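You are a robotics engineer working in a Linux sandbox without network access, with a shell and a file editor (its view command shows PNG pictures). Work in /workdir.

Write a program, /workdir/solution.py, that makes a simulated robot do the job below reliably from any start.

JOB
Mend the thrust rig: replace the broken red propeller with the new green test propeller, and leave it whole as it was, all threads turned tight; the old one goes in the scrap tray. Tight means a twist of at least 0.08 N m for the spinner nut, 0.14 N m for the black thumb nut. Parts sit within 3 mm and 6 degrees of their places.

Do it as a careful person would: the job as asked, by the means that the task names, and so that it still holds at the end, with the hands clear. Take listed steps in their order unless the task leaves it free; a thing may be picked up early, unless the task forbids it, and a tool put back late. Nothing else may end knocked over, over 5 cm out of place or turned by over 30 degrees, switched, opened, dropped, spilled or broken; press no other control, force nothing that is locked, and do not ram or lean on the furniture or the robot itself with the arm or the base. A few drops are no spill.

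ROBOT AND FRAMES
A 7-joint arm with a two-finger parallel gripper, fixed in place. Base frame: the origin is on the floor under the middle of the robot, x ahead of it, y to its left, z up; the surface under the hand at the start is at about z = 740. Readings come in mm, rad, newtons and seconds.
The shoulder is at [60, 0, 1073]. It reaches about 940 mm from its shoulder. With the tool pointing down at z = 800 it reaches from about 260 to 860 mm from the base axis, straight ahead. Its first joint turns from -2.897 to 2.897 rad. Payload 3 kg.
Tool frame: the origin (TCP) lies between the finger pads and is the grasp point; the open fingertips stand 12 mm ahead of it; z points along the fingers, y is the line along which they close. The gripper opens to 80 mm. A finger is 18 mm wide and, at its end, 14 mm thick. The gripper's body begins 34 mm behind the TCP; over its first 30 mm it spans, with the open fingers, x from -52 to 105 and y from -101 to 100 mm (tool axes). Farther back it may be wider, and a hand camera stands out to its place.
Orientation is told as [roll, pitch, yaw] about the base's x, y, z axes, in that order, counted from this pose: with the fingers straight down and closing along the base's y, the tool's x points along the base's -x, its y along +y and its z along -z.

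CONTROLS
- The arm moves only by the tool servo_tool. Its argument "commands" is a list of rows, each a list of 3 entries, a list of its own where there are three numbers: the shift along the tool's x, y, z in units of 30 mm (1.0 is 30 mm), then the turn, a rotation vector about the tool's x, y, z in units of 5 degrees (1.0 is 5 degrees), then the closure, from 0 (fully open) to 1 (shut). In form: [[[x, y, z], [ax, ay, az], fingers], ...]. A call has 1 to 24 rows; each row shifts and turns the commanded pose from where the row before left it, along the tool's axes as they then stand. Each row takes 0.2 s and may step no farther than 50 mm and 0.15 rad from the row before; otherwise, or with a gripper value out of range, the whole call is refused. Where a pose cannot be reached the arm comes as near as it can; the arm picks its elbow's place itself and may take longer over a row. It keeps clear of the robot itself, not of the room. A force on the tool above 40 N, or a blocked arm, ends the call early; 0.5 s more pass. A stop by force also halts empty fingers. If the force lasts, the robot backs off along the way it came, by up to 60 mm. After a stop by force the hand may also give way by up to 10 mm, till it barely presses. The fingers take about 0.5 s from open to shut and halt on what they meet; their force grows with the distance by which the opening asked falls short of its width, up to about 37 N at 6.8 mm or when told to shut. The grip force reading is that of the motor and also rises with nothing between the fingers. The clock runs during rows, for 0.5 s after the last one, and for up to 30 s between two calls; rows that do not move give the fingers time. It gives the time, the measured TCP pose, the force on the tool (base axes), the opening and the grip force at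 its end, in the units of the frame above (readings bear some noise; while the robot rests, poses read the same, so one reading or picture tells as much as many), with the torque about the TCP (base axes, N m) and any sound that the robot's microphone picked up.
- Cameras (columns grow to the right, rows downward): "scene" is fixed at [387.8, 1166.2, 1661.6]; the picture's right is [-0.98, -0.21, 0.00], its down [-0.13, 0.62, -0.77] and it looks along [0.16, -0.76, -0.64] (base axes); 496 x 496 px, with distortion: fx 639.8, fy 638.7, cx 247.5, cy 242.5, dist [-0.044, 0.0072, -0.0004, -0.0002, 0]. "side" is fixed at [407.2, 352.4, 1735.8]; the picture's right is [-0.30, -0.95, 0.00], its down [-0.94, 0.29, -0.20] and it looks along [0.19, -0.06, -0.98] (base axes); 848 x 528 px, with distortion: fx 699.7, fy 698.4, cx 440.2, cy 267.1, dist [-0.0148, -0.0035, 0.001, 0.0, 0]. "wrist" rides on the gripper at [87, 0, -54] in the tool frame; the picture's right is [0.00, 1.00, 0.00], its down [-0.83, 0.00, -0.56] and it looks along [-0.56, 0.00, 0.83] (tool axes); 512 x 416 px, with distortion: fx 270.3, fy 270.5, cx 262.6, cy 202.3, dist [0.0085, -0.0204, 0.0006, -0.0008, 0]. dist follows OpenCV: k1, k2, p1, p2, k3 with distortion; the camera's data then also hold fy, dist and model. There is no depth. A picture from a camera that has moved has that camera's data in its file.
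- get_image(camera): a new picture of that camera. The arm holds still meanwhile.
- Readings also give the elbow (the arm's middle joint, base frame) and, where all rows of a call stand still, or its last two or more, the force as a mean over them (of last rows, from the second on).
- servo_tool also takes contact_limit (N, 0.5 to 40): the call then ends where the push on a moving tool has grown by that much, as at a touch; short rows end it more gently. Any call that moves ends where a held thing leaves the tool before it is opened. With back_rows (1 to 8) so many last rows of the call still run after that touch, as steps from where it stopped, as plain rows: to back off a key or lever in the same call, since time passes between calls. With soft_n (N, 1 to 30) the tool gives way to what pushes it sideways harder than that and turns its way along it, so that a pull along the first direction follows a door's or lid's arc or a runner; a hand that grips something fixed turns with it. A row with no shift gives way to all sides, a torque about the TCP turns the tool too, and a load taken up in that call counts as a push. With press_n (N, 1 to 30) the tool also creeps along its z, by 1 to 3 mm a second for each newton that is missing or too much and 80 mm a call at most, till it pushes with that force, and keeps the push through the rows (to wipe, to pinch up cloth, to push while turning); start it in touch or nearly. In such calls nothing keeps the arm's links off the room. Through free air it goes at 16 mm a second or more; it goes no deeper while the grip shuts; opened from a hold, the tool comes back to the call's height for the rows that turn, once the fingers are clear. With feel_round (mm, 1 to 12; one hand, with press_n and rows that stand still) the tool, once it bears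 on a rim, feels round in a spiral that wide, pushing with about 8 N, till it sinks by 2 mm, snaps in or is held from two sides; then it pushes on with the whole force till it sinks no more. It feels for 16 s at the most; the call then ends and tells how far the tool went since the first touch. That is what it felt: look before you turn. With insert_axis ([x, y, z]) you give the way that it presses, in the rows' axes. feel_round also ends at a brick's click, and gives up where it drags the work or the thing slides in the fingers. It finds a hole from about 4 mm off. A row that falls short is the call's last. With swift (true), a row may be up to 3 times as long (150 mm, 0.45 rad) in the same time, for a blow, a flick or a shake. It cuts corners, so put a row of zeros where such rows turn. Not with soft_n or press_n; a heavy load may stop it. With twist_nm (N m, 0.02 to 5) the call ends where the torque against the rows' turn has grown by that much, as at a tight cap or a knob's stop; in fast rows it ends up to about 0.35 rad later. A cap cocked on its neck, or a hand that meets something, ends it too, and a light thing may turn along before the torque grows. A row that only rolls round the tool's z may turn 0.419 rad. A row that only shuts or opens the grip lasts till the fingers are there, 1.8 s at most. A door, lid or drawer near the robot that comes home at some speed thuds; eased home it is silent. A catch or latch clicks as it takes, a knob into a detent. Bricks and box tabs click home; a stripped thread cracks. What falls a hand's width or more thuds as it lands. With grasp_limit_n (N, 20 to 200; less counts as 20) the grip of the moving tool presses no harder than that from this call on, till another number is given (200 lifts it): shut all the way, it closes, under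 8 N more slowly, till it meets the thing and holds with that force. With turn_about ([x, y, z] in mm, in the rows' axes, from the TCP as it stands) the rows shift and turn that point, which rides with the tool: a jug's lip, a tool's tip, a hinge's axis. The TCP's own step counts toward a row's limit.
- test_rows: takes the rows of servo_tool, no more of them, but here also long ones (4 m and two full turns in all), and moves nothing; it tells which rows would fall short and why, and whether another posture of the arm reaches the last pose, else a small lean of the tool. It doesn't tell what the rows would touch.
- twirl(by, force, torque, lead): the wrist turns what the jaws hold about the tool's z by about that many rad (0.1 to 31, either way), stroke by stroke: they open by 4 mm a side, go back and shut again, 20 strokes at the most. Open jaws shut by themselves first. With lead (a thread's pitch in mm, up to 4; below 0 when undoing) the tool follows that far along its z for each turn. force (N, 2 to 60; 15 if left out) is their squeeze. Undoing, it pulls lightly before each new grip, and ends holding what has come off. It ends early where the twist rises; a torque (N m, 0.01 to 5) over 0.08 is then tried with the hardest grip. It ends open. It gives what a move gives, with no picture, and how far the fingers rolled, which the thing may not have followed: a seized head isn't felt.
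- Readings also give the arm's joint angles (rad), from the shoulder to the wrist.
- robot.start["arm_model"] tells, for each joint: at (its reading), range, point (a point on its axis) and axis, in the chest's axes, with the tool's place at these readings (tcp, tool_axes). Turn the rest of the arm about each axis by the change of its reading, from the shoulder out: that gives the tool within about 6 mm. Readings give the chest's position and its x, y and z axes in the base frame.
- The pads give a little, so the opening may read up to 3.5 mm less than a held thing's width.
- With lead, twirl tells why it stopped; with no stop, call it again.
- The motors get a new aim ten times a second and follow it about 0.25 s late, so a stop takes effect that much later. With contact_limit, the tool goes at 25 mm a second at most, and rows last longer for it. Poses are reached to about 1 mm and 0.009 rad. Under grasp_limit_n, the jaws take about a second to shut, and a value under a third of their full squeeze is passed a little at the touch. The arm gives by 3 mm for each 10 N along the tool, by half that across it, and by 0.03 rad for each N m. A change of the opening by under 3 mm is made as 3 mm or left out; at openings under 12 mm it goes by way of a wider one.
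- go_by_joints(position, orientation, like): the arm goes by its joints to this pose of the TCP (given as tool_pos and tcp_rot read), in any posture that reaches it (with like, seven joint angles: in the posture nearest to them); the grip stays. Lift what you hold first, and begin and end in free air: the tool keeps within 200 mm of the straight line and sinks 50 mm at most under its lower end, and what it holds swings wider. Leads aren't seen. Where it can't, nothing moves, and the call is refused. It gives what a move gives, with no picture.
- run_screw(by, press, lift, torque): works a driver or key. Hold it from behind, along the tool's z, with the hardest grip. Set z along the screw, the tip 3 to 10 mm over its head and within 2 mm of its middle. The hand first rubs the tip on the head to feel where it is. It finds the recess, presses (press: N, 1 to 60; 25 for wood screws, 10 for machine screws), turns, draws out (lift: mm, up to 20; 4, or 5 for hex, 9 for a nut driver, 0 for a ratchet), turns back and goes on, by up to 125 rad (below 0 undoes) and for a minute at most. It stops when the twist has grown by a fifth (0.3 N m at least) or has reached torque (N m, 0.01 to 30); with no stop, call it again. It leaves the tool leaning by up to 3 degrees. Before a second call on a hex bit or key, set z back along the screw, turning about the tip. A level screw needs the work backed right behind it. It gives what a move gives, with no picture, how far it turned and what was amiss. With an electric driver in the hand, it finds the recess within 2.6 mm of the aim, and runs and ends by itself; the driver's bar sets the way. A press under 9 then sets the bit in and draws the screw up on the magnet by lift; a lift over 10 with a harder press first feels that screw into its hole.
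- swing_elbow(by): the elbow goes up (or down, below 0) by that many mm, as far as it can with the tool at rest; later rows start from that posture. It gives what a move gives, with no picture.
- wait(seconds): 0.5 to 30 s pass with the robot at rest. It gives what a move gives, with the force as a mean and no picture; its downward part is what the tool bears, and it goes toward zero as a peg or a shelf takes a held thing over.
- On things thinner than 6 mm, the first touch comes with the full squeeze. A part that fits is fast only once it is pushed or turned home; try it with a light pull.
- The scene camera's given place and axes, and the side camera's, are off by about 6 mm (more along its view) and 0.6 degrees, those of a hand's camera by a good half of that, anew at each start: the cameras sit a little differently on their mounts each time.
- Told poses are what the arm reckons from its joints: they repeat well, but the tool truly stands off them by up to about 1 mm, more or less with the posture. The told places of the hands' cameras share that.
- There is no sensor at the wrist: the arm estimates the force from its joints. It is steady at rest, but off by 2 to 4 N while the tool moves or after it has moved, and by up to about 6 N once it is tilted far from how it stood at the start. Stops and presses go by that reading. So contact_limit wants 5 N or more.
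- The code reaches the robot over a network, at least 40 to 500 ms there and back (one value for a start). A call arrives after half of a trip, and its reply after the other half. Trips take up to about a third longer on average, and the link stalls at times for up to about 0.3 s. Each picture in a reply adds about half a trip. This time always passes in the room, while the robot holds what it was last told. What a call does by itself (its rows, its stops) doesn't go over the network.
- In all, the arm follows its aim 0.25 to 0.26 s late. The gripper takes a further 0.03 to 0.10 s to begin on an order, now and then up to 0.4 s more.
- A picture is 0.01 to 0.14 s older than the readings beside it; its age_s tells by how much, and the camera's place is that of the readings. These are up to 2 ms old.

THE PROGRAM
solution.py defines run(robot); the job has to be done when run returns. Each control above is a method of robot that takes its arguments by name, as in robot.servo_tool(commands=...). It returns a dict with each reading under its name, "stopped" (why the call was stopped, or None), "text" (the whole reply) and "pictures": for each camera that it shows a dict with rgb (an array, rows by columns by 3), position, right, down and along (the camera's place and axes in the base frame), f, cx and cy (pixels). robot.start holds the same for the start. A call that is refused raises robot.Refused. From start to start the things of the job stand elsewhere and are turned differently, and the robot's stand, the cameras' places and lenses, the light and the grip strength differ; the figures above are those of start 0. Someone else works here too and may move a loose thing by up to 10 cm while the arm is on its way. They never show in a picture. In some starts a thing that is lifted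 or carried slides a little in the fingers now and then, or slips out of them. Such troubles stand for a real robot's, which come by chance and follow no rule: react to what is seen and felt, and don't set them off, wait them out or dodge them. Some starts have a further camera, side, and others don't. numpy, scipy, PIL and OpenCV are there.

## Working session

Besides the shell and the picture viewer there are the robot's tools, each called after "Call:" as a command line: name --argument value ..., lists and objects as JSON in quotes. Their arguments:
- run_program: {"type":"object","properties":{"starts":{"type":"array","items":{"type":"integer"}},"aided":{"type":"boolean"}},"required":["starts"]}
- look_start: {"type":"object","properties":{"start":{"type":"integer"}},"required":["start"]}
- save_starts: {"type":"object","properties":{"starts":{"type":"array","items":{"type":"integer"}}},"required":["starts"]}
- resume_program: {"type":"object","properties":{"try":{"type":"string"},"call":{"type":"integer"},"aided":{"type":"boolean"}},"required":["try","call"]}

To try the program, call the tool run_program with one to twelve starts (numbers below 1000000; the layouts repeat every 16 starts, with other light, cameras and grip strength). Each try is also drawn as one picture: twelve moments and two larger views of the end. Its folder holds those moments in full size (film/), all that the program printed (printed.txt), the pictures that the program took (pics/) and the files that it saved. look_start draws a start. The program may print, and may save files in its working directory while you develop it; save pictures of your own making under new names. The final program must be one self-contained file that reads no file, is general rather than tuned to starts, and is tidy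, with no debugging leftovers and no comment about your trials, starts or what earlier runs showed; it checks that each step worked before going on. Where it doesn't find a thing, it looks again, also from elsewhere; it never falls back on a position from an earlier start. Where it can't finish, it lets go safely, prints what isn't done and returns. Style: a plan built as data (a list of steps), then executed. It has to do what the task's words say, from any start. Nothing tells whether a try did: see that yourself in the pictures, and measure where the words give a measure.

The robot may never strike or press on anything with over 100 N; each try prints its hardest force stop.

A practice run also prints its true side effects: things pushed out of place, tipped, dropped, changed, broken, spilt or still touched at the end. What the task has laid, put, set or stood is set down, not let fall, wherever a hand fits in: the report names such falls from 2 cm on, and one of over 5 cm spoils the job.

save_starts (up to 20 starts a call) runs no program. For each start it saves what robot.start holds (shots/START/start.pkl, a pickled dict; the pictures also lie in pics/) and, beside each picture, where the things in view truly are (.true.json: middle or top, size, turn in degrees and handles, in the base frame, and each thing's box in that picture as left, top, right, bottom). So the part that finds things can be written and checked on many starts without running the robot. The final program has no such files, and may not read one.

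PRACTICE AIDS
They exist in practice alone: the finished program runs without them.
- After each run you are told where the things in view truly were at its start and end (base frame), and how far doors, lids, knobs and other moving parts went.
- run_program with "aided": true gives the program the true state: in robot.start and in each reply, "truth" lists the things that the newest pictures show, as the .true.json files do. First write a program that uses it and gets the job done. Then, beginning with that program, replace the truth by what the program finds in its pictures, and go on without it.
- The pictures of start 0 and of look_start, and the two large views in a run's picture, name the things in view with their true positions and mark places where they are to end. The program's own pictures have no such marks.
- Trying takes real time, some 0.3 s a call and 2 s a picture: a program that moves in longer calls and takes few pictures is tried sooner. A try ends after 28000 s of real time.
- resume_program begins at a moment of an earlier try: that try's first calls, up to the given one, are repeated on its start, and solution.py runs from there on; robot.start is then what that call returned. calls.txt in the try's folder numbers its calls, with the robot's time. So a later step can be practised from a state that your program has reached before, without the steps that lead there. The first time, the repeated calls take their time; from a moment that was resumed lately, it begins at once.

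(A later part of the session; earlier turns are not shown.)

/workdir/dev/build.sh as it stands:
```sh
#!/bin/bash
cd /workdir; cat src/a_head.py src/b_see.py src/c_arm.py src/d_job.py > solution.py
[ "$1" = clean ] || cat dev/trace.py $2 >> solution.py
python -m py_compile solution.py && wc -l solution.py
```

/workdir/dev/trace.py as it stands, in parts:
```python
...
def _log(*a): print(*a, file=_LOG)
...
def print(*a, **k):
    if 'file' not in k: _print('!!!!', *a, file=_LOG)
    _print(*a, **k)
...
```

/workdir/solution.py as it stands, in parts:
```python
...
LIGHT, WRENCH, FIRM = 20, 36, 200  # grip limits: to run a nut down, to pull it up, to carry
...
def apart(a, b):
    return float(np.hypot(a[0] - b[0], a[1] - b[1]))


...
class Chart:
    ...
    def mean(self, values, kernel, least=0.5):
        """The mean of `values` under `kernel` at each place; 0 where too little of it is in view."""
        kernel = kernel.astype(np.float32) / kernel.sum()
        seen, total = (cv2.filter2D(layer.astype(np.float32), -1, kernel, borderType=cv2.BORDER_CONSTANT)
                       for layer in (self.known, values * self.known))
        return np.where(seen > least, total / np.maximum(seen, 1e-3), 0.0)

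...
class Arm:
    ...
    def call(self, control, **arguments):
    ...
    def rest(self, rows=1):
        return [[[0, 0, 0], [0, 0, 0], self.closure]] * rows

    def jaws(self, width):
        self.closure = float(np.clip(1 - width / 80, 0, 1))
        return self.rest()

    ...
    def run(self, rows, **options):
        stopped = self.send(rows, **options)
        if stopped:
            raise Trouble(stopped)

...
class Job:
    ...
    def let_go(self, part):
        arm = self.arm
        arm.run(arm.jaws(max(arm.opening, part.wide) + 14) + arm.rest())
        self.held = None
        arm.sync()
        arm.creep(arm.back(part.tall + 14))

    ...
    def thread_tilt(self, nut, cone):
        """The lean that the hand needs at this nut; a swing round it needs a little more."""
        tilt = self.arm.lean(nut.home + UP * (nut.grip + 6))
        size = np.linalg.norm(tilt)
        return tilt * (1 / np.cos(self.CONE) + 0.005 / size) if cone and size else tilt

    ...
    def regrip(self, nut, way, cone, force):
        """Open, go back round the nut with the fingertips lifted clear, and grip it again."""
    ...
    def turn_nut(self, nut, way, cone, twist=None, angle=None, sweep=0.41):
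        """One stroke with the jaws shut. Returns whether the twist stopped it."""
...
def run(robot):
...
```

View /workdir/runs/042_start302/film.png

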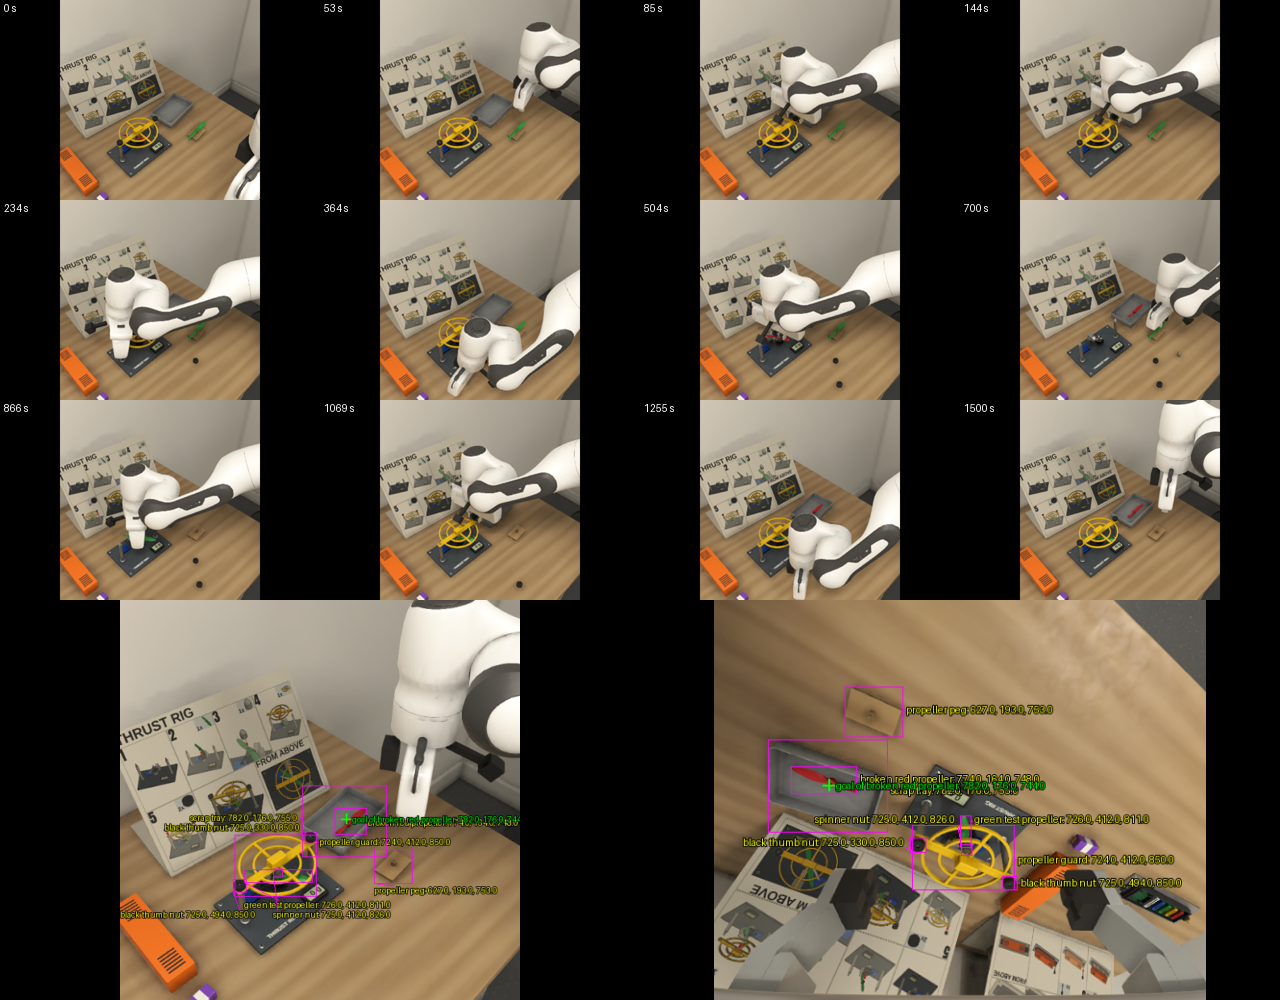

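Call:
run_program --starts '[41313,52314,63315,74316,85317,96318,107319,218320,329321,430322,541323,652324]'

```text
start 41313: the program ran to its end; ended at 1299 s after 629 calls; force stops 0; side effects: none; picture: runs/043_start41313/film.png
truly, at the start (base frame, mm): green test propeller middle [681.0, 66.0, 762.0], turned -111.0 degrees; propeller guard middle [675.0, 412.0, 850.0], turned -90.0 degrees; spinner nut middle [675.0, 412.0, 826.0], turned -90.0 degrees; black thumb nut middle [675.0, 330.0, 850.0], turned -90.0 degrees; black thumb nut middle [675.0, 494.0, 850.0], turned -90.0 degrees; broken red propeller middle [684.0, 418.0, 811.0], turned -145.0 degrees; scrap tray top [579.0, 241.0, 744.0], turned -177.0 degrees; scrap tray middle [579.0, 241.0, 755.0], turned -177.0 degrees
truly, at the end (base frame, mm): green test propeller middle [675.0, 412.0, 811.0], turned -145.0 degrees; propeller guard middle [675.0, 413.0, 850.0], turned -90.0 degrees; spinner nut middle [675.0, 412.0, 826.0], turned -172.0 degrees; black thumb nut middle [675.0, 330.0, 850.0], turned 148.0 degrees; black thumb nut middle [675.0, 494.0, 850.0], turned -150.0 degrees; broken red propeller middle [592.0, 232.0, 748.0], turned 180.0 degrees; scrap tray top [579.0, 241.0, 744.0], turned -177.0 degrees; scrap tray middle [579.0, 241.0, 755.0], turned -177.0 degrees; propeller peg middle [681.0, 66.0, 753.0], turned -111.0 degrees
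The rig is mended.

start 52314: the program ran to its end; ended at 1260 s after 612 calls; force stops 0; side effects: none; picture: runs/043_start52314/film.png
truly, at the start (base frame, mm): green test propeller middle [334.0, 398.0, 762.0], turned -70.0 degrees; propeller guard middle [292.0, 663.0, 850.0], turned -45.0 degrees; spinner nut middle [292.0, 663.0, 826.0], turned -45.0 degrees; black thumb nut middle [350.0, 605.0, 850.0], turned -45.0 degrees; black thumb nut middle [234.0, 721.0, 850.0], turned -45.0 degrees; broken red propeller middle [294.0, 674.0, 811.0], turned -100.0 degrees; scrap tray top [566.0, 481.0, 744.0], turned -45.0 degrees; propeller peg middle [334.0, 398.0, 753.0], turned -70.0 degrees; scrap tray middle [566.0, 481.0, 755.0], turned -45.0 degrees
truly, at the end (base frame, mm): green test propeller middle [292.0, 662.0, 811.0], turned -100.0 degrees; propeller guard middle [293.0, 662.0, 850.0], turned -45.0 degrees; spinner nut middle [292.0, 663.0, 826.0], turned -126.0 degrees; black thumb nut middle [350.0, 605.0, 850.0], turned -156.0 degrees; black thumb nut middle [234.0, 721.0, 850.0], turned -116.0 degrees; broken red propeller middle [552.0, 483.0, 748.0], turned -45.0 degrees; scrap tray top [566.0, 481.0, 744.0], turned -45.0 degrees; propeller peg middle [334.0, 398.0, 753.0], turned -70.0 degrees
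The rig is mended.

start 63315: the program ran to its end; ended at 1118 s after 594 calls; force stops 0; side effects: none; picture: runs/043_start63315/film.png
truly, at the start (base frame, mm): green test propeller middle [508.0, 259.0, 762.0], turned -116.0 degrees; propeller guard middle [675.0, 462.0, 850.0], turned -90.0 degrees; spinner nut middle [675.0, 462.0, 826.0], turned -90.0 degrees; black thumb nut middle [675.0, 380.0, 850.0], turned -90.0 degrees; black thumb nut middle [675.0, 544.0, 850.0], turned -90.0 degrees; broken red propeller middle [684.0, 468.0, 811.0], turned -145.0 degrees; scrap tray top [740.0, 140.0, 744.0], turned -90.0 degrees
truly, at the end (base frame, mm): green test propeller middle [675.0, 461.0, 811.0], turned -144.0 degrees; propeller guard middle [675.0, 462.0, 850.0], turned -90.0 degrees; spinner nut middle [675.0, 462.0, 826.0], turned 162.0 degrees; black thumb nut middle [675.0, 380.0, 850.0], turned -171.0 degrees; black thumb nut middle [675.0, 544.0, 850.0], turned -52.0 degrees; broken red propeller middle [731.0, 152.0, 748.0], turned -92.0 degrees; scrap tray top [740.0, 140.0, 744.0], turned -90.0 degrees; propeller peg middle [508.0, 259.0, 753.0], turned -116.0 degrees; scrap tray middle [740.0, 140.0, 755.0], turned -90.0 degrees
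The rig is mended.

start 74316: the program ran to its end; ended at 1133 s after 599 calls; force stops 0; side effects: none; picture: runs/043_start74316/film.png
truly, at the start (base frame, mm): green test propeller middle [573.0, 35.0, 762.0], turned -60.0 degrees; propeller guard middle [675.0, 362.0, 850.0], turned -90.0 degrees; spinner nut middle [675.0, 362.0, 826.0], turned -90.0 degrees; black thumb nut middle [675.0, 280.0, 850.0], turned -90.0 degrees; black thumb nut middle [675.0, 444.0, 850.0], turned -90.0 degrees; broken red propeller middle [684.0, 368.0, 811.0], turned -145.0 degrees; scrap tray top [740.0, 40.0, 744.0], turned -90.0 degrees; propeller peg middle [573.0, 35.0, 753.0], turned -60.0 degrees; scrap tray middle [740.0, 40.0, 755.0], turned -90.0 degrees
truly, at the end (base frame, mm): green test propeller middle [675.0, 362.0, 811.0], turned 36.0 degrees; propeller guard middle [675.0, 362.0, 850.0], turned -90.0 degrees; spinner nut middle [675.0, 362.0, 826.0], turned -148.0 degrees; black thumb nut middle [675.0, 280.0, 850.0], turned 116.0 degrees; black thumb nut middle [675.0, 444.0, 850.0], turned 149.0 degrees; broken red propeller middle [727.0, 49.0, 748.0], turned -89.0 degrees; scrap tray top [740.0, 40.0, 744.0], turned -90.0 degrees; propeller peg middle [573.0, 35.0, 753.0], turned -60.0 degrees
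The rig is mended.

start 85317: the program ran to its end; ended at 1448 s after 625 calls; force stops 0; side effects: none; picture: runs/043_start85317/film.png
truly, at the start (base frame, mm): green test propeller middle [651.0, 120.0, 762.0], turned -92.0 degrees; propeller guard middle [725.0, 412.0, 850.0], turned -90.0 degrees; spinner nut middle [725.0, 412.0, 826.0], turned -90.0 degrees; black thumb nut middle [725.0, 330.0, 850.0], turned -90.0 degrees; black thumb nut middle [725.0, 494.0, 850.0], turned -90.0 degrees; broken red propeller middle [734.0, 418.0, 811.0], turned -145.0 degrees; scrap tray top [790.0, 90.0, 744.0], turned -90.0 degrees
truly, at the end (base frame, mm): green test propeller middle [725.0, 412.0, 811.0], turned -144.0 degrees; propeller guard middle [725.0, 411.0, 850.0], turned -90.0 degrees; spinner nut middle [725.0, 412.0, 826.0], turned -129.0 degrees; black thumb nut middle [725.0, 330.0, 850.0], turned 153.0 degrees; black thumb nut middle [725.0, 494.0, 850.0], turned -84.0 degrees; broken red propeller middle [784.0, 100.0, 748.0], turned -107.0 degrees; scrap tray top [790.0, 90.0, 744.0], turned -90.0 degrees; propeller peg middle [651.0, 120.0, 753.0], turned -92.0 degrees
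The rig is mended.

start 96318: the program ran to its end; ended at 1301 s after 690 calls; force stops 0; side effects: none; picture: runs/043_start96318/film.png
truly, at the start (base frame, mm): green test propeller middle [627.0, 193.0, 762.0], turned -84.0 degrees; propeller guard middle [725.0, 412.0, 850.0], turned -90.0 degrees; spinner nut middle [725.0, 412.0, 826.0], turned -90.0 degrees; black thumb nut middle [725.0, 330.0, 850.0], turned -90.0 degrees; black thumb nut middle [725.0, 494.0, 850.0], turned -90.0 degrees; broken red propeller middle [734.0, 418.0, 811.0], turned -145.0 degrees; scrap tray top [782.0, 176.0, 744.0], turned 98.0 degrees
truly, at the end (base frame, mm): green test propeller middle [725.0, 412.0, 811.0], turned -144.0 degrees; propeller guard middle [725.0, 413.0, 850.0], turned -90.0 degrees; spinner nut middle [725.0, 412.0, 826.0], turned 177.0 degrees; black thumb nut middle [725.0, 330.0, 850.0], turned 176.0 degrees; black thumb nut middle [725.0, 494.0, 850.0], turned -51.0 degrees; broken red propeller middle [775.0, 187.0, 748.0], turned -88.0 degrees; scrap tray top [782.0, 176.0, 744.0], turned 98.0 degrees; propeller peg middle [627.0, 193.0, 753.0], turned -84.0 degrees; scrap tray middle [782.0, 176.0, 755.0], turned 98.0 degrees
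take off the far thumb nut: stopped in row 21: the held thing left the tool; the commanded pose is now the measured one
take off the far thumb nut: the jaws did not get the far thumb nut
take off the guard: stopped in row 21: the held thing left the tool; the commanded pose is now the measured one
take off the guard: stopped in row 18: the held thing left the tool; the commanded pose is now the measured one
The rig is mended.

start 107319: the program ran to its end; ended at 1158 s after 613 calls; force stops 0; side effects: none; picture: runs/043_start107319/film.png
truly, at the start (base frame, mm): green test propeller middle [595.0, 191.0, 762.0], turned -122.0 degrees; propeller guard middle [675.0, 462.0, 850.0], turned -90.0 degrees; spinner nut middle [675.0, 462.0, 826.0], turned -90.0 degrees; black thumb nut middle [675.0, 380.0, 850.0], turned -90.0 degrees; black thumb nut middle [675.0, 544.0, 850.0], turned -90.0 degrees; broken red propeller middle [684.0, 468.0, 811.0], turned -145.0 degrees; scrap tray top [729.0, 216.0, 744.0], turned -102.0 degrees
truly, at the end (base frame, mm): green test propeller middle [675.0, 462.0, 811.0], turned -144.0 degrees; propeller guard middle [676.0, 462.0, 850.0], turned -90.0 degrees; spinner nut middle [675.0, 462.0, 826.0], turned -124.0 degrees; black thumb nut middle [675.0, 380.0, 850.0], turned 157.0 degrees; black thumb nut middle [675.0, 544.0, 850.0], turned -59.0 degrees; broken red propeller middle [723.0, 228.0, 748.0], turned -101.0 degrees; scrap tray top [729.0, 216.0, 744.0], turned -102.0 degrees; propeller peg middle [595.0, 191.0, 753.0], turned -122.0 degrees; scrap tray middle [729.0, 216.0, 755.0], turned -102.0 degrees
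The rig is mended.

start 218320: the program ran to its end; ended at 1230 s after 601 calls; force stops 0; side effects: none; picture: runs/043_start218320/film.png
truly, at the start (base frame, mm): green test propeller middle [540.0, 96.0, 762.0], turned -78.0 degrees; propeller guard middle [625.0, 412.0, 850.0], turned -90.0 degrees; spinner nut middle [625.0, 412.0, 826.0], turned -90.0 degrees; black thumb nut middle [625.0, 330.0, 850.0], turned -90.0 degrees; black thumb nut middle [625.0, 494.0, 850.0], turned -90.0 degrees; broken red propeller middle [634.0, 418.0, 811.0], turned -145.0 degrees; scrap tray top [686.0, 221.0, 744.0], turned 92.0 degrees
truly, at the end (base frame, mm): green test propeller middle [626.0, 412.0, 811.0], turned -144.0 degrees; propeller guard middle [625.0, 411.0, 850.0], turned -90.0 degrees; spinner nut middle [625.0, 412.0, 826.0], turned -115.0 degrees; black thumb nut middle [625.0, 330.0, 850.0], turned 148.0 degrees; black thumb nut middle [625.0, 494.0, 850.0], turned 155.0 degrees; broken red propeller middle [679.0, 232.0, 748.0], turned -98.0 degrees; scrap tray top [686.0, 221.0, 744.0], turned 92.0 degrees; propeller peg middle [540.0, 96.0, 753.0], turned -78.0 degrees; scrap tray middle [686.0, 221.0, 755.0], turned 92.0 degrees
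The rig is mended.

start 329321: the program ran to its end; ended at 1112 s after 580 calls; force stops 0; side effects: none; picture: runs/043_start329321/film.png
truly, at the start (base frame, mm): green test propeller middle [499.0, 103.0, 762.0], turned -96.0 degrees; propeller guard middle [625.0, 362.0, 850.0], turned -90.0 degrees; spinner nut middle [625.0, 362.0, 826.0], turned -90.0 degrees; black thumb nut middle [625.0, 280.0, 850.0], turned -90.0 degrees; black thumb nut middle [625.0, 444.0, 850.0], turned -90.0 degrees; broken red propeller middle [634.0, 368.0, 811.0], turned -145.0 degrees; scrap tray top [690.0, 40.0, 744.0], turned -90.0 degrees
truly, at the end (base frame, mm): green test propeller middle [625.0, 362.0, 811.0], turned -145.0 degrees; propeller guard middle [625.0, 362.0, 850.0], turned -90.0 degrees; spinner nut middle [625.0, 362.0, 826.0], turned -121.0 degrees; black thumb nut middle [625.0, 280.0, 850.0], turned 161.0 degrees; black thumb nut middle [625.0, 444.0, 850.0], turned -172.0 degrees; broken red propeller middle [679.0, 51.0, 748.0], turned -93.0 degrees; scrap tray top [690.0, 40.0, 744.0], turned -90.0 degrees; propeller peg middle [499.0, 103.0, 753.0], turned -96.0 degrees; scrap tray middle [690.0, 40.0, 755.0], turned -90.0 degrees
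The rig is mended.

start 430322: the program ran to its end; ended at 1173 s after 593 calls; force stops 0; side effects: none; picture: runs/043_start430322/film.png
truly, at the start (base frame, mm): green test propeller middle [630.0, 231.0, 762.0], turned -81.0 degrees; propeller guard middle [725.0, 412.0, 850.0], turned -90.0 degrees; spinner nut middle [725.0, 412.0, 826.0], turned -90.0 degrees; black thumb nut middle [725.0, 330.0, 850.0], turned -90.0 degrees; black thumb nut middle [725.0, 494.0, 850.0], turned -90.0 degrees; broken red propeller middle [734.0, 418.0, 811.0], turned -145.0 degrees; scrap tray top [790.0, 90.0, 744.0], turned -90.0 degrees; propeller peg middle [630.0, 231.0, 753.0], turned -81.0 degrees
truly, at the end (base frame, mm): green test propeller middle [724.0, 412.0, 811.0], turned -144.0 degrees; propeller guard middle [726.0, 412.0, 850.0], turned -90.0 degrees; spinner nut middle [725.0, 412.0, 826.0], turned -161.0 degrees; black thumb nut middle [725.0, 330.0, 850.0], turned 153.0 degrees; black thumb nut middle [725.0, 494.0, 850.0], turned -65.0 degrees; broken red propeller middle [781.0, 100.0, 748.0], turned -93.0 degrees; scrap tray top [790.0, 90.0, 744.0], turned -90.0 degrees; propeller peg middle [630.0, 231.0, 753.0], turned -81.0 degrees
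The rig is mended.

start 541323: the program ran to its end; ended at 1165 s after 585 calls; force stops 0; side effects: none; picture: runs/043_start541323/film.png
truly, at the start (base frame, mm): green test propeller middle [522.0, 187.0, 762.0], turned -116.0 degrees; propeller guard middle [625.0, 412.0, 850.0], turned -90.0 degrees; spinner nut middle [625.0, 412.0, 826.0], turned -90.0 degrees; black thumb nut middle [625.0, 330.0, 850.0], turned -90.0 degrees; black thumb nut middle [625.0, 494.0, 850.0], turned -90.0 degrees; broken red propeller middle [634.0, 418.0, 811.0], turned -145.0 degrees; scrap tray top [690.0, 90.0, 744.0], turned -90.0 degrees; propeller peg middle [522.0, 187.0, 753.0], turned -116.0 degrees; scrap tray middle [690.0, 90.0, 755.0], turned -90.0 degrees
truly, at the end (base frame, mm): green test propeller middle [625.0, 412.0, 811.0], turned -144.0 degrees; propeller guard middle [625.0, 412.0, 850.0], turned -90.0 degrees; spinner nut middle [625.0, 412.0, 826.0], turned -116.0 degrees; black thumb nut middle [625.0, 330.0, 850.0], turned 170.0 degrees; black thumb nut middle [625.0, 494.0, 850.0], turned -167.0 degrees; broken red propeller middle [682.0, 103.0, 748.0], turned -92.0 degrees; scrap tray top [690.0, 90.0, 744.0], turned -90.0 degrees; propeller peg middle [522.0, 187.0, 753.0], turned -116.0 degrees; scrap tray middle [690.0, 90.0, 755.0], turned -90.0 degrees
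The rig is mended.

start 652324: the program ran to its end; ended at 1278 s after 632 calls; force stops 0; side effects: none; picture: runs/043_start652324/film.png
truly, at the start (base frame, mm): green test propeller middle [528.0, 253.0, 762.0], turned -72.0 degrees; propeller guard middle [675.0, 462.0, 850.0], turned -90.0 degrees; spinner nut middle [675.0, 462.0, 826.0], turned -90.0 degrees; black thumb nut middle [675.0, 380.0, 850.0], turned -90.0 degrees; black thumb nut middle [675.0, 544.0, 850.0], turned -90.0 degrees; broken red propeller middle [684.0, 468.0, 811.0], turned -145.0 degrees; scrap tray top [740.0, 140.0, 744.0], turned -90.0 degrees; propeller peg middle [528.0, 253.0, 753.0], turned -72.0 degrees
truly, at the end (base frame, mm): green test propeller middle [676.0, 462.0, 811.0], turned -144.0 degrees; propeller guard middle [675.0, 461.0, 850.0], turned -90.0 degrees; spinner nut middle [675.0, 462.0, 826.0], turned -152.0 degrees; black thumb nut middle [675.0, 380.0, 850.0], turned 179.0 degrees; black thumb nut middle [675.0, 544.0, 850.0], turned -23.0 degrees; broken red propeller middle [734.0, 153.0, 748.0], turned -92.0 degrees; scrap tray top [740.0, 140.0, 744.0], turned -90.0 degrees; propeller peg middle [528.0, 253.0, 753.0], turned -72.0 degrees; scrap tray middle [740.0, 140.0, 755.0], turned -90.0 degrees
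The rig is mended.
```

```bash
cd /workdir; md5sum solution.py; cmp solution.py <(cat keep/src_041/{a_head,b_see,c_arm,d_job}.py) && echo "clean build"; ls runs/043_start96318; tail -22 runs/043_start96318/calls.txt | cut -c1-200; cat runs/043_start96318/printed.txt; echo; grep -h "held thing left\|slipped" runs/04[23]_*/printed.txt | wc -l; grep -l "held thing left\|slipped" runs/04[23]_*/printed.txt; grep -n "open(\|import \|truth\|pickle\|imwrite" solution.py
```

```text
af67c0f454e18337b97b274586233113  solution.py
clean build
calls.txt
film
film.png
pics
printed.txt
solution.py
669 1272.0 s servo_tool
670 1273.5 s servo_tool
671 1274.8 s servo_tool
672 1275.8 s servo_tool
673 1277.0 s servo_tool
674 1278.0 s servo_tool
675 1279.5 s servo_tool
676 1280.3 s servo_tool
677 1281.5 s servo_tool
678 1283.5 s servo_tool
679 1284.4 s servo_tool
680 1285.3 s servo_tool
681 1286.3 s servo_tool
682 1288.3 s servo_tool
683 1291.7 s servo_tool
684 1292.7 s servo_tool
685 1293.4 s servo_tool
686 1294.8 s servo_tool
687 1297.2 s servo_tool
688 1297.2 s get_image
689 1298.5 s servo_tool
690 1301.3 s servo_tool
take off the far thumb nut: stopped in row 21: the held thing left the tool; the commanded pose is now the measured one
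take off the far thumb nut: the jaws did not get the far thumb nut
take off the guard: stopped in row 21: the held thing left the tool; the commanded pose is now the measured one
take off the guard: stopped in row 18: the held thing left the tool; the commanded pose is now the measured one
The rig is mended.

6
runs/042_start302/printed.txt
runs/042_start308/printed.txt
runs/043_start96318/printed.txt
6:from contextlib import suppress
7:from dataclasses import dataclass
8:from itertools import product
10:import cv2
11:import numpy as np
12:from scipy import ndimage
13:from scipy.spatial.transform import Rotation
```

```bash
cd /workdir; for s in 2064 2058 2042; do echo == $s; grep "turn_nut<pull_up" runs/041_start$s/log.txt | sed -E 's/turn_nut<pull_up<tighten//; s/ q[-0-9.,]+ / /' | cut -c1-215; done
```

```text
== 2064
 401  831.6  twist=0.28 [625.7 412.3 831.3] y4.03 [ 0.2 -0. ] F [ 0.2 -1.2 -0.5] Tz -0.11 op 14.6 g 36.0 stopped in row 2: the torque grew by the amount asked; the commanded pose is now the measured one
 407  840.0  twist=0.14 [625.2 411.7 831.8] y4.06 [0.2 0.4] F [-1.4 -0.9  0.8] Tz -0.30 op 14.6 g 35.9 stopped in row 2: the torque grew by the amount asked; the commanded pose is now the measured one
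 411  845.8  twist=0.14 [625.2 412.  831.4] y4.03 [-0.2  0.1] F [-0.3 -2.7  0.6] Tz -0.04 op 14.6 g 36.3 stopped in row 3: the torque grew by the amount asked; the commanded pose is now the measured one
 527 1080.6  twist=0.34 [625.1 329.5 860.1] y3.15 [-0.   0.3] F [-0.7 -3.7  0.4] Tz 0.01 op 19.5 g 36.2 stopped in row 9: the torque grew by the amount asked; the commanded pose is now the measured one
 531 1086.6  twist=0.2 [625.2 330.1 860. ] y3.90 [-0.2  0. ] F [ 1.7 -3.1  1. ] Tz -0.45 op 19.5 g 35.6 stopped in row 4: the torque grew by the amount asked; the commanded pose is now the measured one
 535 1092.1  twist=0.2 [625.3 329.9 859.9] y3.91 [-0.2  0.2] F [-0.1 -1.  -0.7] Tz -0.27 op 19.5 g 36.0 stopped in row 3: the torque grew by the amount asked; the commanded pose is now the measured one
 613 1253.8  twist=0.34 [625.8 493.8 859.8] y4.06 [0.  0.3] F [-0.8  1.4 -0.1] Tz -0.24 op 19.5 g 36.3 stopped in row 3: the torque grew by the amount asked; the commanded pose is now the measured one
 617 1260.1  twist=0.2 [625.3 493.5 860.5] y4.06 [-0.   0.2] F [-2.2  0.5 -2.3] Tz -0.10 op 19.5 g 36.3 stopped in row 4: the torque grew by the amount asked; the commanded pose is now the measured one
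 621 1266.2  twist=0.2 [625.1 493.3 859.6] y4.01 [-0.   0.2] F [0.1 1.1 0.2] Tz -0.24 op 19.5 g 36.4 stopped in row 6: the torque grew by the amount asked; the commanded pose is now the measured one
== 2058
 389  809.3  twist=0.28 [291.9 662.2 830.3] y4.10 [ 0.2 -0.1] F [1.3 2.6 0.8] Tz -0.20 op 14.7 g 33.2 stopped in row 7: the torque grew by the amount asked; the commanded pose is now the measured one
 393  816.9  twist=0.14 [292.1 662.4 831.1] y4.48 [ 0.1 -0. ] F [1.4 1.7 1.4] Tz -0.21 op 14.9 g 33.7 stopped in row 6: the torque grew by the amount asked; the commanded pose is now the measured one
 398  824.0  twist=0.14 [291.9 662.3 830.6] y4.65 [0.1 0.2] F [0.1 0.4 1.1] Tz -0.25 op 14.9 g 34.2 stopped in row 3: the torque grew by the amount asked; the commanded pose is now the measured one
 511 1053.2  twist=0.34 [349.9 604.3 858.9] y4.30 [ 0. -0.] F [-0.8  0.3  0.8] Tz -0.14 op 19.3 g 31.3 stopped in row 4: the torque grew by the amount asked; the commanded pose is now the measured one
 515 1060.8  twist=0.2 [349.9 604.2 859.2] y4.33 [ 0.1 -0. ] F [0.1 0.6 2.7] Tz -0.09 op 19.3 g 30.2 stopped in row 7: the torque grew by the amount asked; the commanded pose is now the measured one
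 519 1068.3  twist=0.2 [349.8 604.2 859.1] y4.29 [ 0. -0.] F [1.6 0.  0.7] Tz -0.16 op 19.3 g 30.8 stopped in row 8: the torque grew by the amount asked; the commanded pose is now the measured one
 601 1241.0  twist=0.34 [233.9 720.3 859.2] y4.29 [-0.3  0. ] F [1.4 1.8 0.9] Tz -0.15 op 19.5 g 31.6 stopped in row 6: the torque grew by the amount asked; the commanded pose is now the measured one
 605 1246.7  twist=0.2 [233.8 720.2 859.2] y4.77 [-0.3 -0. ] F [-0.9  1.6  1.2] Tz -0.06 op 19.7 g 32.2 stopped in row 2: the torque grew by the amount asked; the commanded pose is now the measured one
 609 1252.2  twist=0.2 [234.1 720.3 858.8] y4.78 [-0.3 -0. ] F [2.6 1.4 0.8] Tz -0.32 op 19.7 g 34.7 stopped in row 2: the torque grew by the amount asked; the commanded pose is now the measured one
== 2042
 403  881.3  twist=0.28 [293.3 663.2 831.7] y3.78 [ 0.3 -0.1] F [0.1 1.  0.7] Tz 0.08 op 15.0 g 32.5 
 407  887.7  twist=0.14 [292.4 662.9 831.6] y4.66 [-0.2  0.1] F [0.5 1.5 0.9] Tz -0.09 op 15.0 g 31.8 stopped in row 3: the torque grew by the amount asked; the commanded pose is now the measured one
 412  895.2  twist=0.14 [292.4 663.  831.4] y4.65 [ 0.1 -0. ] F [0.5 0.2 0.8] Tz 0.11 op 15.0 g 32.0 stopped in row 3: the torque grew by the amount asked; the commanded pose is now the measured one
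 533 1148.7  twist=0.34 [350.4 604.4 859.6] y4.31 [0.3 0.2] F [2.  0.6 1.5] Tz -0.12 op 19.5 g 29.5 stopped in row 4: the torque grew by the amount asked; the commanded pose is now the measured one
 537 1156.1  twist=0.2 [350.4 604.9 860.4] y4.33 [ 0.1 -0. ] F [-1.1  0.6  0.7] Tz 0.06 op 19.5 g 29.4 stopped in row 7: the torque grew by the amount asked; the commanded pose is now the measured one
 541 1164.2  twist=0.2 [350.  604.2 860. ] y4.32 [-0.  -0.1] F [1.6 0.9 1.1] Tz 0.01 op 19.5 g 29.3 stopped in row 8: the torque grew by the amount asked; the commanded pose is now the measured one
 615 1334.8  twist=0.34 [234.6 720.8 860. ] y3.88 [-0.1 -0. ] F [ 1.2 -1.2  0.9] Tz 0.27 op 20.0 g 32.0 
 619 1342.3  twist=0.2 [234.3 720.8 860.1] y4.64 [-0.2  0. ] F [-0.4  1.6  0.6] Tz 0.04 op 20.0 g 33.5 stopped in row 5: the torque grew by the amount asked; the commanded pose is now the measured one
 623 1348.2  twist=0.2 [234.4 720.6 860.1] y4.78 [-0.2 -0.1] F [ 0.  -0.6  1.6] Tz 0.14 op 19.5 g 32.1 stopped in row 2: the torque grew by the amount asked; the commanded pose is now the measured one
```

```bash
cd /workdir; cp solution.py keep/final_af67c0f4.py; cat > dev/x9.py <<'E'

_tighten9 = Job.tighten
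def _probe(self, nut):
    _tighten9(self, nut)
    arm = self.arm
    cone = self.thread_tilt(nut, cone=False).any()
    def true_yaw():
        T = [t for t in arm.robot.get_image(camera='wrist').get('truth') or [] if 'nut' in t['name'] and 'centre' in t and apart(t['centre'], nut.home) < 8]
        return T[0]['yaw'] if T else np.nan
    def torque(n):
        return float(np.mean([arm.call('wait', seconds=0.6)['torque'][2] for _ in range(n)]))
    first = true_yaw()
    self.regrip(nut, 1, cone, FIRM)
    base, rows = torque(6), []
    for k in range(10):
        self.turn_nut(nut, 1, cone, angle=0.04, sweep=0.04)
        rows.append((round(torque(3), 3), true_yaw()))
    grip = arm.now['gripper_force']
    arm.run(arm.jaws(nut.wide + 9) + arm.rest())
    _log('PROBE', repr(dict(nut=nut.name, cone=bool(cone), grip=grip, yaw0=first, base=round(base, 3), free=round(torque(6), 3), rows=rows)))
    self.let_go(nut)
Job.tighten = _probe
E
dev/build.sh dev dev/x9.py
```

```text
1935 solution.py
```

Call:
run_program --starts '[2042,2058,2050,2021,307,311]' --aided true

```text
start 2042: the program ran to its end; ended at 1694 s after 865 calls; force stops 0; side effects: none; picture: runs/044_start2042/film.png
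truly, at the start (base frame, mm): green test propeller middle [334.0, 398.0, 762.0], turned -70.0 degrees; propeller guard middle [292.0, 663.0, 850.0], turned -45.0 degrees; spinner nut middle [292.0, 663.0, 826.0], turned -45.0 degrees; black thumb nut middle [350.0, 605.0, 850.0], turned -45.0 degrees; black thumb nut middle [234.0, 721.0, 850.0], turned -45.0 degrees; broken red propeller middle [294.0, 674.0, 811.0], turned -100.0 degrees; scrap tray top [566.0, 481.0, 744.0], turned -45.0 degrees
truly, at the end (base frame, mm): green test propeller middle [291.0, 663.0, 811.0], turned -100.0 degrees; propeller guard middle [293.0, 663.0, 850.0], turned -45.0 degrees; spinner nut middle [292.0, 663.0, 826.0], turned -103.0 degrees; black thumb nut middle [350.0, 605.0, 850.0], turned -155.0 degrees; black thumb nut middle [234.0, 721.0, 850.0], turned -114.0 degrees; broken red propeller middle [568.0, 466.0, 748.0], turned 135.0 degrees; scrap tray top [566.0, 481.0, 744.0], turned -45.0 degrees; propeller peg middle [334.0, 398.0, 753.0], turned -70.0 degrees
The rig is mended.

start 2058: the program ran to its end; ended at 1586 s after 854 calls; force stops 0; side effects: none; picture: runs/044_start2058/film.png
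truly, at the start (base frame, mm): green test propeller middle [334.0, 398.0, 762.0], turned -70.0 degrees; propeller guard middle [292.0, 663.0, 850.0], turned -45.0 degrees; spinner nut middle [292.0, 663.0, 826.0], turned -45.0 degrees; black thumb nut middle [350.0, 605.0, 850.0], turned -45.0 degrees; black thumb nut middle [234.0, 721.0, 850.0], turned -45.0 degrees; broken red propeller middle [294.0, 674.0, 811.0], turned -100.0 degrees; scrap tray top [566.0, 481.0, 744.0], turned -45.0 degrees; propeller peg middle [334.0, 398.0, 753.0], turned -70.0 degrees
truly, at the end (base frame, mm): green test propeller middle [292.0, 663.0, 811.0], turned -99.0 degrees; propeller guard middle [292.0, 663.0, 850.0], turned -45.0 degrees; spinner nut middle [292.0, 663.0, 826.0], turned -104.0 degrees; black thumb nut middle [350.0, 605.0, 850.0], turned -177.0 degrees; black thumb nut middle [234.0, 721.0, 850.0], turned -123.0 degrees; broken red propeller middle [567.0, 467.0, 748.0], turned 135.0 degrees; scrap tray top [566.0, 481.0, 744.0], turned -45.0 degrees; propeller peg middle [346.0, 382.0, 753.0], turned -58.0 degrees
The rig is mended.

start 2050: the program ran to its end; ended at 1480 s after 862 calls; force stops 0; side effects: none; picture: runs/044_start2050/film.png
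truly, at the start (base frame, mm): green test propeller middle [630.0, 231.0, 762.0], turned -81.0 degrees; propeller guard middle [725.0, 412.0, 850.0], turned -90.0 degrees; spinner nut middle [725.0, 412.0, 826.0], turned -90.0 degrees; black thumb nut middle [725.0, 330.0, 850.0], turned -90.0 degrees; black thumb nut middle [725.0, 494.0, 850.0], turned -90.0 degrees; broken red propeller middle [734.0, 418.0, 811.0], turned -145.0 degrees; scrap tray top [790.0, 90.0, 744.0], turned -90.0 degrees; propeller peg middle [630.0, 231.0, 753.0], turned -81.0 degrees
truly, at the end (base frame, mm): green test propeller middle [726.0, 412.0, 811.0], turned -144.0 degrees; propeller guard middle [725.0, 412.0, 850.0], turned -90.0 degrees; spinner nut middle [725.0, 412.0, 826.0], turned -173.0 degrees; black thumb nut middle [725.0, 330.0, 850.0], turned 164.0 degrees; black thumb nut middle [725.0, 494.0, 850.0], turned -55.0 degrees; broken red propeller middle [782.0, 102.0, 748.0], turned -93.0 degrees; scrap tray top [790.0, 90.0, 744.0], turned -90.0 degrees; propeller peg middle [630.0, 231.0, 753.0], turned -81.0 degrees
The rig is mended.

start 2021: the program ran to its end; ended at 1355 s after 862 calls; force stops 0; side effects: none; picture: runs/044_start2021/film.png
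truly, at the start (base frame, mm): green test propeller middle [650.0, 120.0, 762.0], turned -92.0 degrees; propeller guard middle [725.0, 412.0, 850.0], turned -90.0 degrees; spinner nut middle [725.0, 412.0, 826.0], turned -90.0 degrees; black thumb nut middle [725.0, 330.0, 850.0], turned -90.0 degrees; black thumb nut middle [725.0, 494.0, 850.0], turned -90.0 degrees; broken red propeller middle [734.0, 418.0, 811.0], turned -145.0 degrees; scrap tray top [790.0, 90.0, 744.0], turned -90.0 degrees
truly, at the end (base frame, mm): green test propeller middle [725.0, 413.0, 811.0], turned -144.0 degrees; propeller guard middle [725.0, 413.0, 850.0], turned -90.0 degrees; spinner nut middle [725.0, 412.0, 826.0], turned -136.0 degrees; black thumb nut middle [725.0, 330.0, 850.0], turned -145.0 degrees; black thumb nut middle [725.0, 494.0, 850.0], turned -26.0 degrees; broken red propeller middle [780.0, 101.0, 748.0], turned -93.0 degrees; scrap tray top [790.0, 90.0, 744.0], turned -90.0 degrees; propeller peg middle [650.0, 120.0, 753.0], turned -92.0 degrees
The rig is mended.

start 307: the program ran to its end; ended at 1372 s after 859 calls; force stops 0; side effects: none; picture: runs/044_start307/film.png
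truly, at the start (base frame, mm): green test propeller middle [508.0, 259.0, 762.0], turned -116.0 degrees; propeller guard middle [675.0, 462.0, 850.0], turned -90.0 degrees; spinner nut middle [675.0, 462.0, 826.0], turned -90.0 degrees; black thumb nut middle [675.0, 380.0, 850.0], turned -90.0 degrees; black thumb nut middle [675.0, 544.0, 850.0], turned -90.0 degrees; broken red propeller middle [684.0, 468.0, 811.0], turned -145.0 degrees; scrap tray top [740.0, 140.0, 744.0], turned -90.0 degrees
truly, at the end (base frame, mm): green test propeller middle [675.0, 462.0, 811.0], turned -144.0 degrees; propeller guard middle [675.0, 462.0, 850.0], turned -90.0 degrees; spinner nut middle [675.0, 462.0, 826.0], turned 162.0 degrees; black thumb nut middle [675.0, 380.0, 850.0], turned 174.0 degrees; black thumb nut middle [675.0, 544.0, 850.0], turned -61.0 degrees; broken red propeller middle [731.0, 131.0, 748.0], turned 88.0 degrees; scrap tray top [740.0, 140.0, 744.0], turned -90.0 degrees; propeller peg middle [508.0, 259.0, 753.0], turned -116.0 degrees; scrap tray middle [740.0, 140.0, 755.0], turned -90.0 degrees
The rig is mended.

start 311: the program ran to its end; ended at 1533 s after 877 calls; force stops 0; side effects: none; picture: runs/044_start311/film.png
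truly, at the start (base frame, mm): green test propeller middle [595.0, 191.0, 762.0], turned -122.0 degrees; propeller guard middle [675.0, 462.0, 850.0], turned -90.0 degrees; spinner nut middle [675.0, 462.0, 826.0], turned -90.0 degrees; black thumb nut middle [675.0, 380.0, 850.0], turned -90.0 degrees; black thumb nut middle [675.0, 544.0, 850.0], turned -90.0 degrees; broken red propeller middle [684.0, 468.0, 811.0], turned -145.0 degrees; scrap tray top [729.0, 216.0, 744.0], turned -102.0 degrees
truly, at the end (base frame, mm): green test propeller middle [675.0, 462.0, 811.0], turned -144.0 degrees; propeller guard middle [675.0, 462.0, 850.0], turned -90.0 degrees; spinner nut middle [675.0, 462.0, 826.0], turned -120.0 degrees; black thumb nut middle [675.0, 380.0, 850.0], turned 140.0 degrees; black thumb nut middle [675.0, 544.0, 850.0], turned -59.0 degrees; broken red propeller middle [722.0, 229.0, 748.0], turned -101.0 degrees; scrap tray top [729.0, 216.0, 744.0], turned -102.0 degrees; propeller peg middle [595.0, 191.0, 753.0], turned -122.0 degrees; scrap tray middle [729.0, 216.0, 755.0], turned -102.0 degrees
The rig is mended.
```

```bash
cd /workdir; dev/build.sh clean; md5sum solution.py; python - <<'E'
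import glob,numpy as np
nan=float('nan')
for f in sorted(glob.glob('runs/044_*/log.txt')):
    for l in open(f):
        if l.startswith('PROBE'):
            d=eval(l[6:]); z=(d['base']+d['free'])/2
            print(f[14:-8].ljust(5),d['nut'][:7].ljust(7),'cone' if d['cone'] else '    ','g%.0f'%d['grip'],'base %.2f free %.2f'%(d['base'],d['free']),
                  '| T',' '.join('%.2f'%(t-d['base']) for t,_ in d['rows']),'| turned',' '.join('%.0f'%((d['yaw0']-y+180)%360-180) for _,y in d['rows']))
E
grep -n "peg" runs/044_start2058/log.txt | cut -c1-190 | head -20
```

```text
1846 solution.py
af67c0f454e18337b97b274586233113  solution.py
2021  spinner      g40 base 0.01 free 0.07 | T -0.13 -0.15 -0.14 -0.10 -0.06 -0.01 -0.12 -0.18 -0.14 -0.04 | turned 0 0 0 0 0 0 0 0 0 0
2021  near th      g39 base 0.12 free -0.11 | T 0.15 0.12 0.20 0.14 0.18 0.21 0.10 0.16 0.01 -0.04 | turned 2 4 6 8 10 10 11 12 12 12
2021  far thu cone g39 base -0.10 free -0.07 | T 0.08 0.04 -0.05 -0.03 0.03 0.09 0.23 0.27 0.19 0.35 | turned 0 0 0 0 0 0 1 2 4 5
2042  spinner      g47 base -0.04 free 0.03 | T 0.17 0.11 0.08 0.09 0.11 0.06 0.13 0.18 0.21 0.15 | turned 0 0 0 0 0 0 0 0 0 0
2042  near th      g47 base 0.12 free 0.09 | T 0.05 -0.04 -0.14 -0.13 -0.16 -0.22 -0.09 -0.17 -0.04 0.01 | turned 0 0 1 1 0 0 -1 -1 -1 -1
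2042  far thu      g47 base 0.08 free 0.03 | T 0.08 0.01 0.05 -0.03 0.11 0.09 -0.09 -0.08 -0.09 -0.14 | turned 3 3 4 4 5 5 5 5 4 4
2050  spinner      g42 base -0.15 free -0.03 | T 0.03 0.10 0.08 0.16 0.15 0.24 0.15 0.12 0.24 0.16 | turned 0 0 0 2 3 3 3 3 3 3
2050  near th      g42 base -0.02 free -0.09 | T 0.11 0.00 0.02 0.03 0.08 -0.05 -0.14 -0.18 -0.17 -0.08 | turned 1 1 2 2 2 2 2 1 1 1
2050  far thu cone g43 base -0.00 free -0.14 | T 0.08 0.14 0.30 0.19 0.23 0.23 0.11 0.16 0.01 -0.04 | turned 1 3 5 7 8 9 10 10 11 11
2058  spinner      g40 base -0.14 free -0.20 | T 0.10 0.10 0.12 0.02 0.01 0.00 -0.04 0.02 0.09 0.04 | turned 0 0 0 0 0 0 0 0 0 0
2058  near th      g40 base 0.05 free -0.06 | T -0.11 -0.01 0.01 -0.01 -0.06 -0.08 0.01 0.07 0.02 -0.05 | turned 3 5 7 9 9 10 11 11 11 12
2058  far thu      g40 base -0.09 free -0.15 | T 0.04 0.13 0.10 0.04 0.09 0.04 -0.08 0.07 -0.04 -0.04 | turned 2 4 6 6 7 8 8 8 8 8
307   spinner      g44 base -0.24 free 0.09 | T 0.20 0.36 0.36 0.36 0.57 0.45 0.23 0.26 0.32 0.37 | turned 0 0 0 0 0 0 0 0 0 0
307   near th      g44 base -0.14 free 0.07 | T 0.16 0.05 0.09 0.07 0.12 0.18 0.29 0.34 0.26 0.35 | turned 0 0 0 -1 -1 -1 0 1 3 4
307   far thu cone g44 base 0.02 free 0.05 | T -0.08 0.02 0.08 0.02 0.02 -0.02 0.04 0.20 0.22 0.21 | turned 0 -1 -1 -1 -1 0 2 4 6 8
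311   spinner      g40 base 0.02 free -0.06 | T 0.05 0.16 0.05 -0.04 0.09 -0.10 -0.02 -0.02 -0.07 0.01 | turned 0 0 0 0 -1 -1 -1 -1 0 0
311   near th      g40 base -0.19 free 0.01 | T 0.04 0.06 0.23 0.24 0.13 0.26 0.30 0.43 0.35 0.32 | turned -1 -1 0 1 3 5 7 9 11 12
311   far thu cone g40 base -0.07 free -0.03 | T 0.07 0.11 0.08 0.06 0.01 0.28 0.38 0.18 0.15 0.14 | turned 0 1 3 5 6 8 10 12 14 15
40:  29   48.5 v011 look<look_at<confirm wrist [('green tes', [334, 398, 762], -70, 0), ('p peg', [334, 398, 753], -70, 0)]
42:  30   48.5 v012 look<hints<search side [('green tes', [334, 398, 762], -70, 0), ('p peg', [334, 398, 753], -70, 0)]
375: 294  619.3 v052 look<look_at<confirm wrist [('green tes', [334, 398, 762], -70, 0), ('p peg', [334, 398, 753], -70, 0)]
380: 297  626.2 v053 look<look_at<come_close wrist [('green tes', [334, 398, 762], -70, 0), ('p peg', [334, 398, 753], -70, 0)]
384: 300  631.4 v054 look<locate_hub<pick_propeller wrist [('green tes', [334, 398, 762], -70, 0), ('p peg', [334, 398, 753], -70, 0)]
388: 303  635.8 v055 look<locate_hub<pick_propeller wrist [('green tes', [334, 398, 762], -70, 0), ('p peg', [334, 398, 753], -70, 0)]
395: 308  642.7 v056 look<pick_propeller<hold wrist [('green tes', [334, 398, 763], -70, 0), ('p peg', [334, 398, 753], -70, 0)]
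397: 310  645.4 v057 look<pick_propeller<hold wrist [('green tes', [334, 398, 777], -70, 0), ('p peg', [334, 398, 753], -70, 0)]
659: 526 1050.2 v086 look<look_at<come_close wrist [('black thu', [273, 405, 746], -144, 0), ('p peg', [334, 398, 753], -70, 0)]
667: 533 1062.0 v087 look<centre_nut<start_thread wrist [('black thu', [275, 405, 746], -145, 0), ('p peg', [346, 382, 753], -58, 0)]
669: 535 1064.0 v088 look<centre_nut<start_thread wrist [('black thu', [275, 405, 755], -145, 0), ('p peg', [346, 382, 753], -58, 0)]
```

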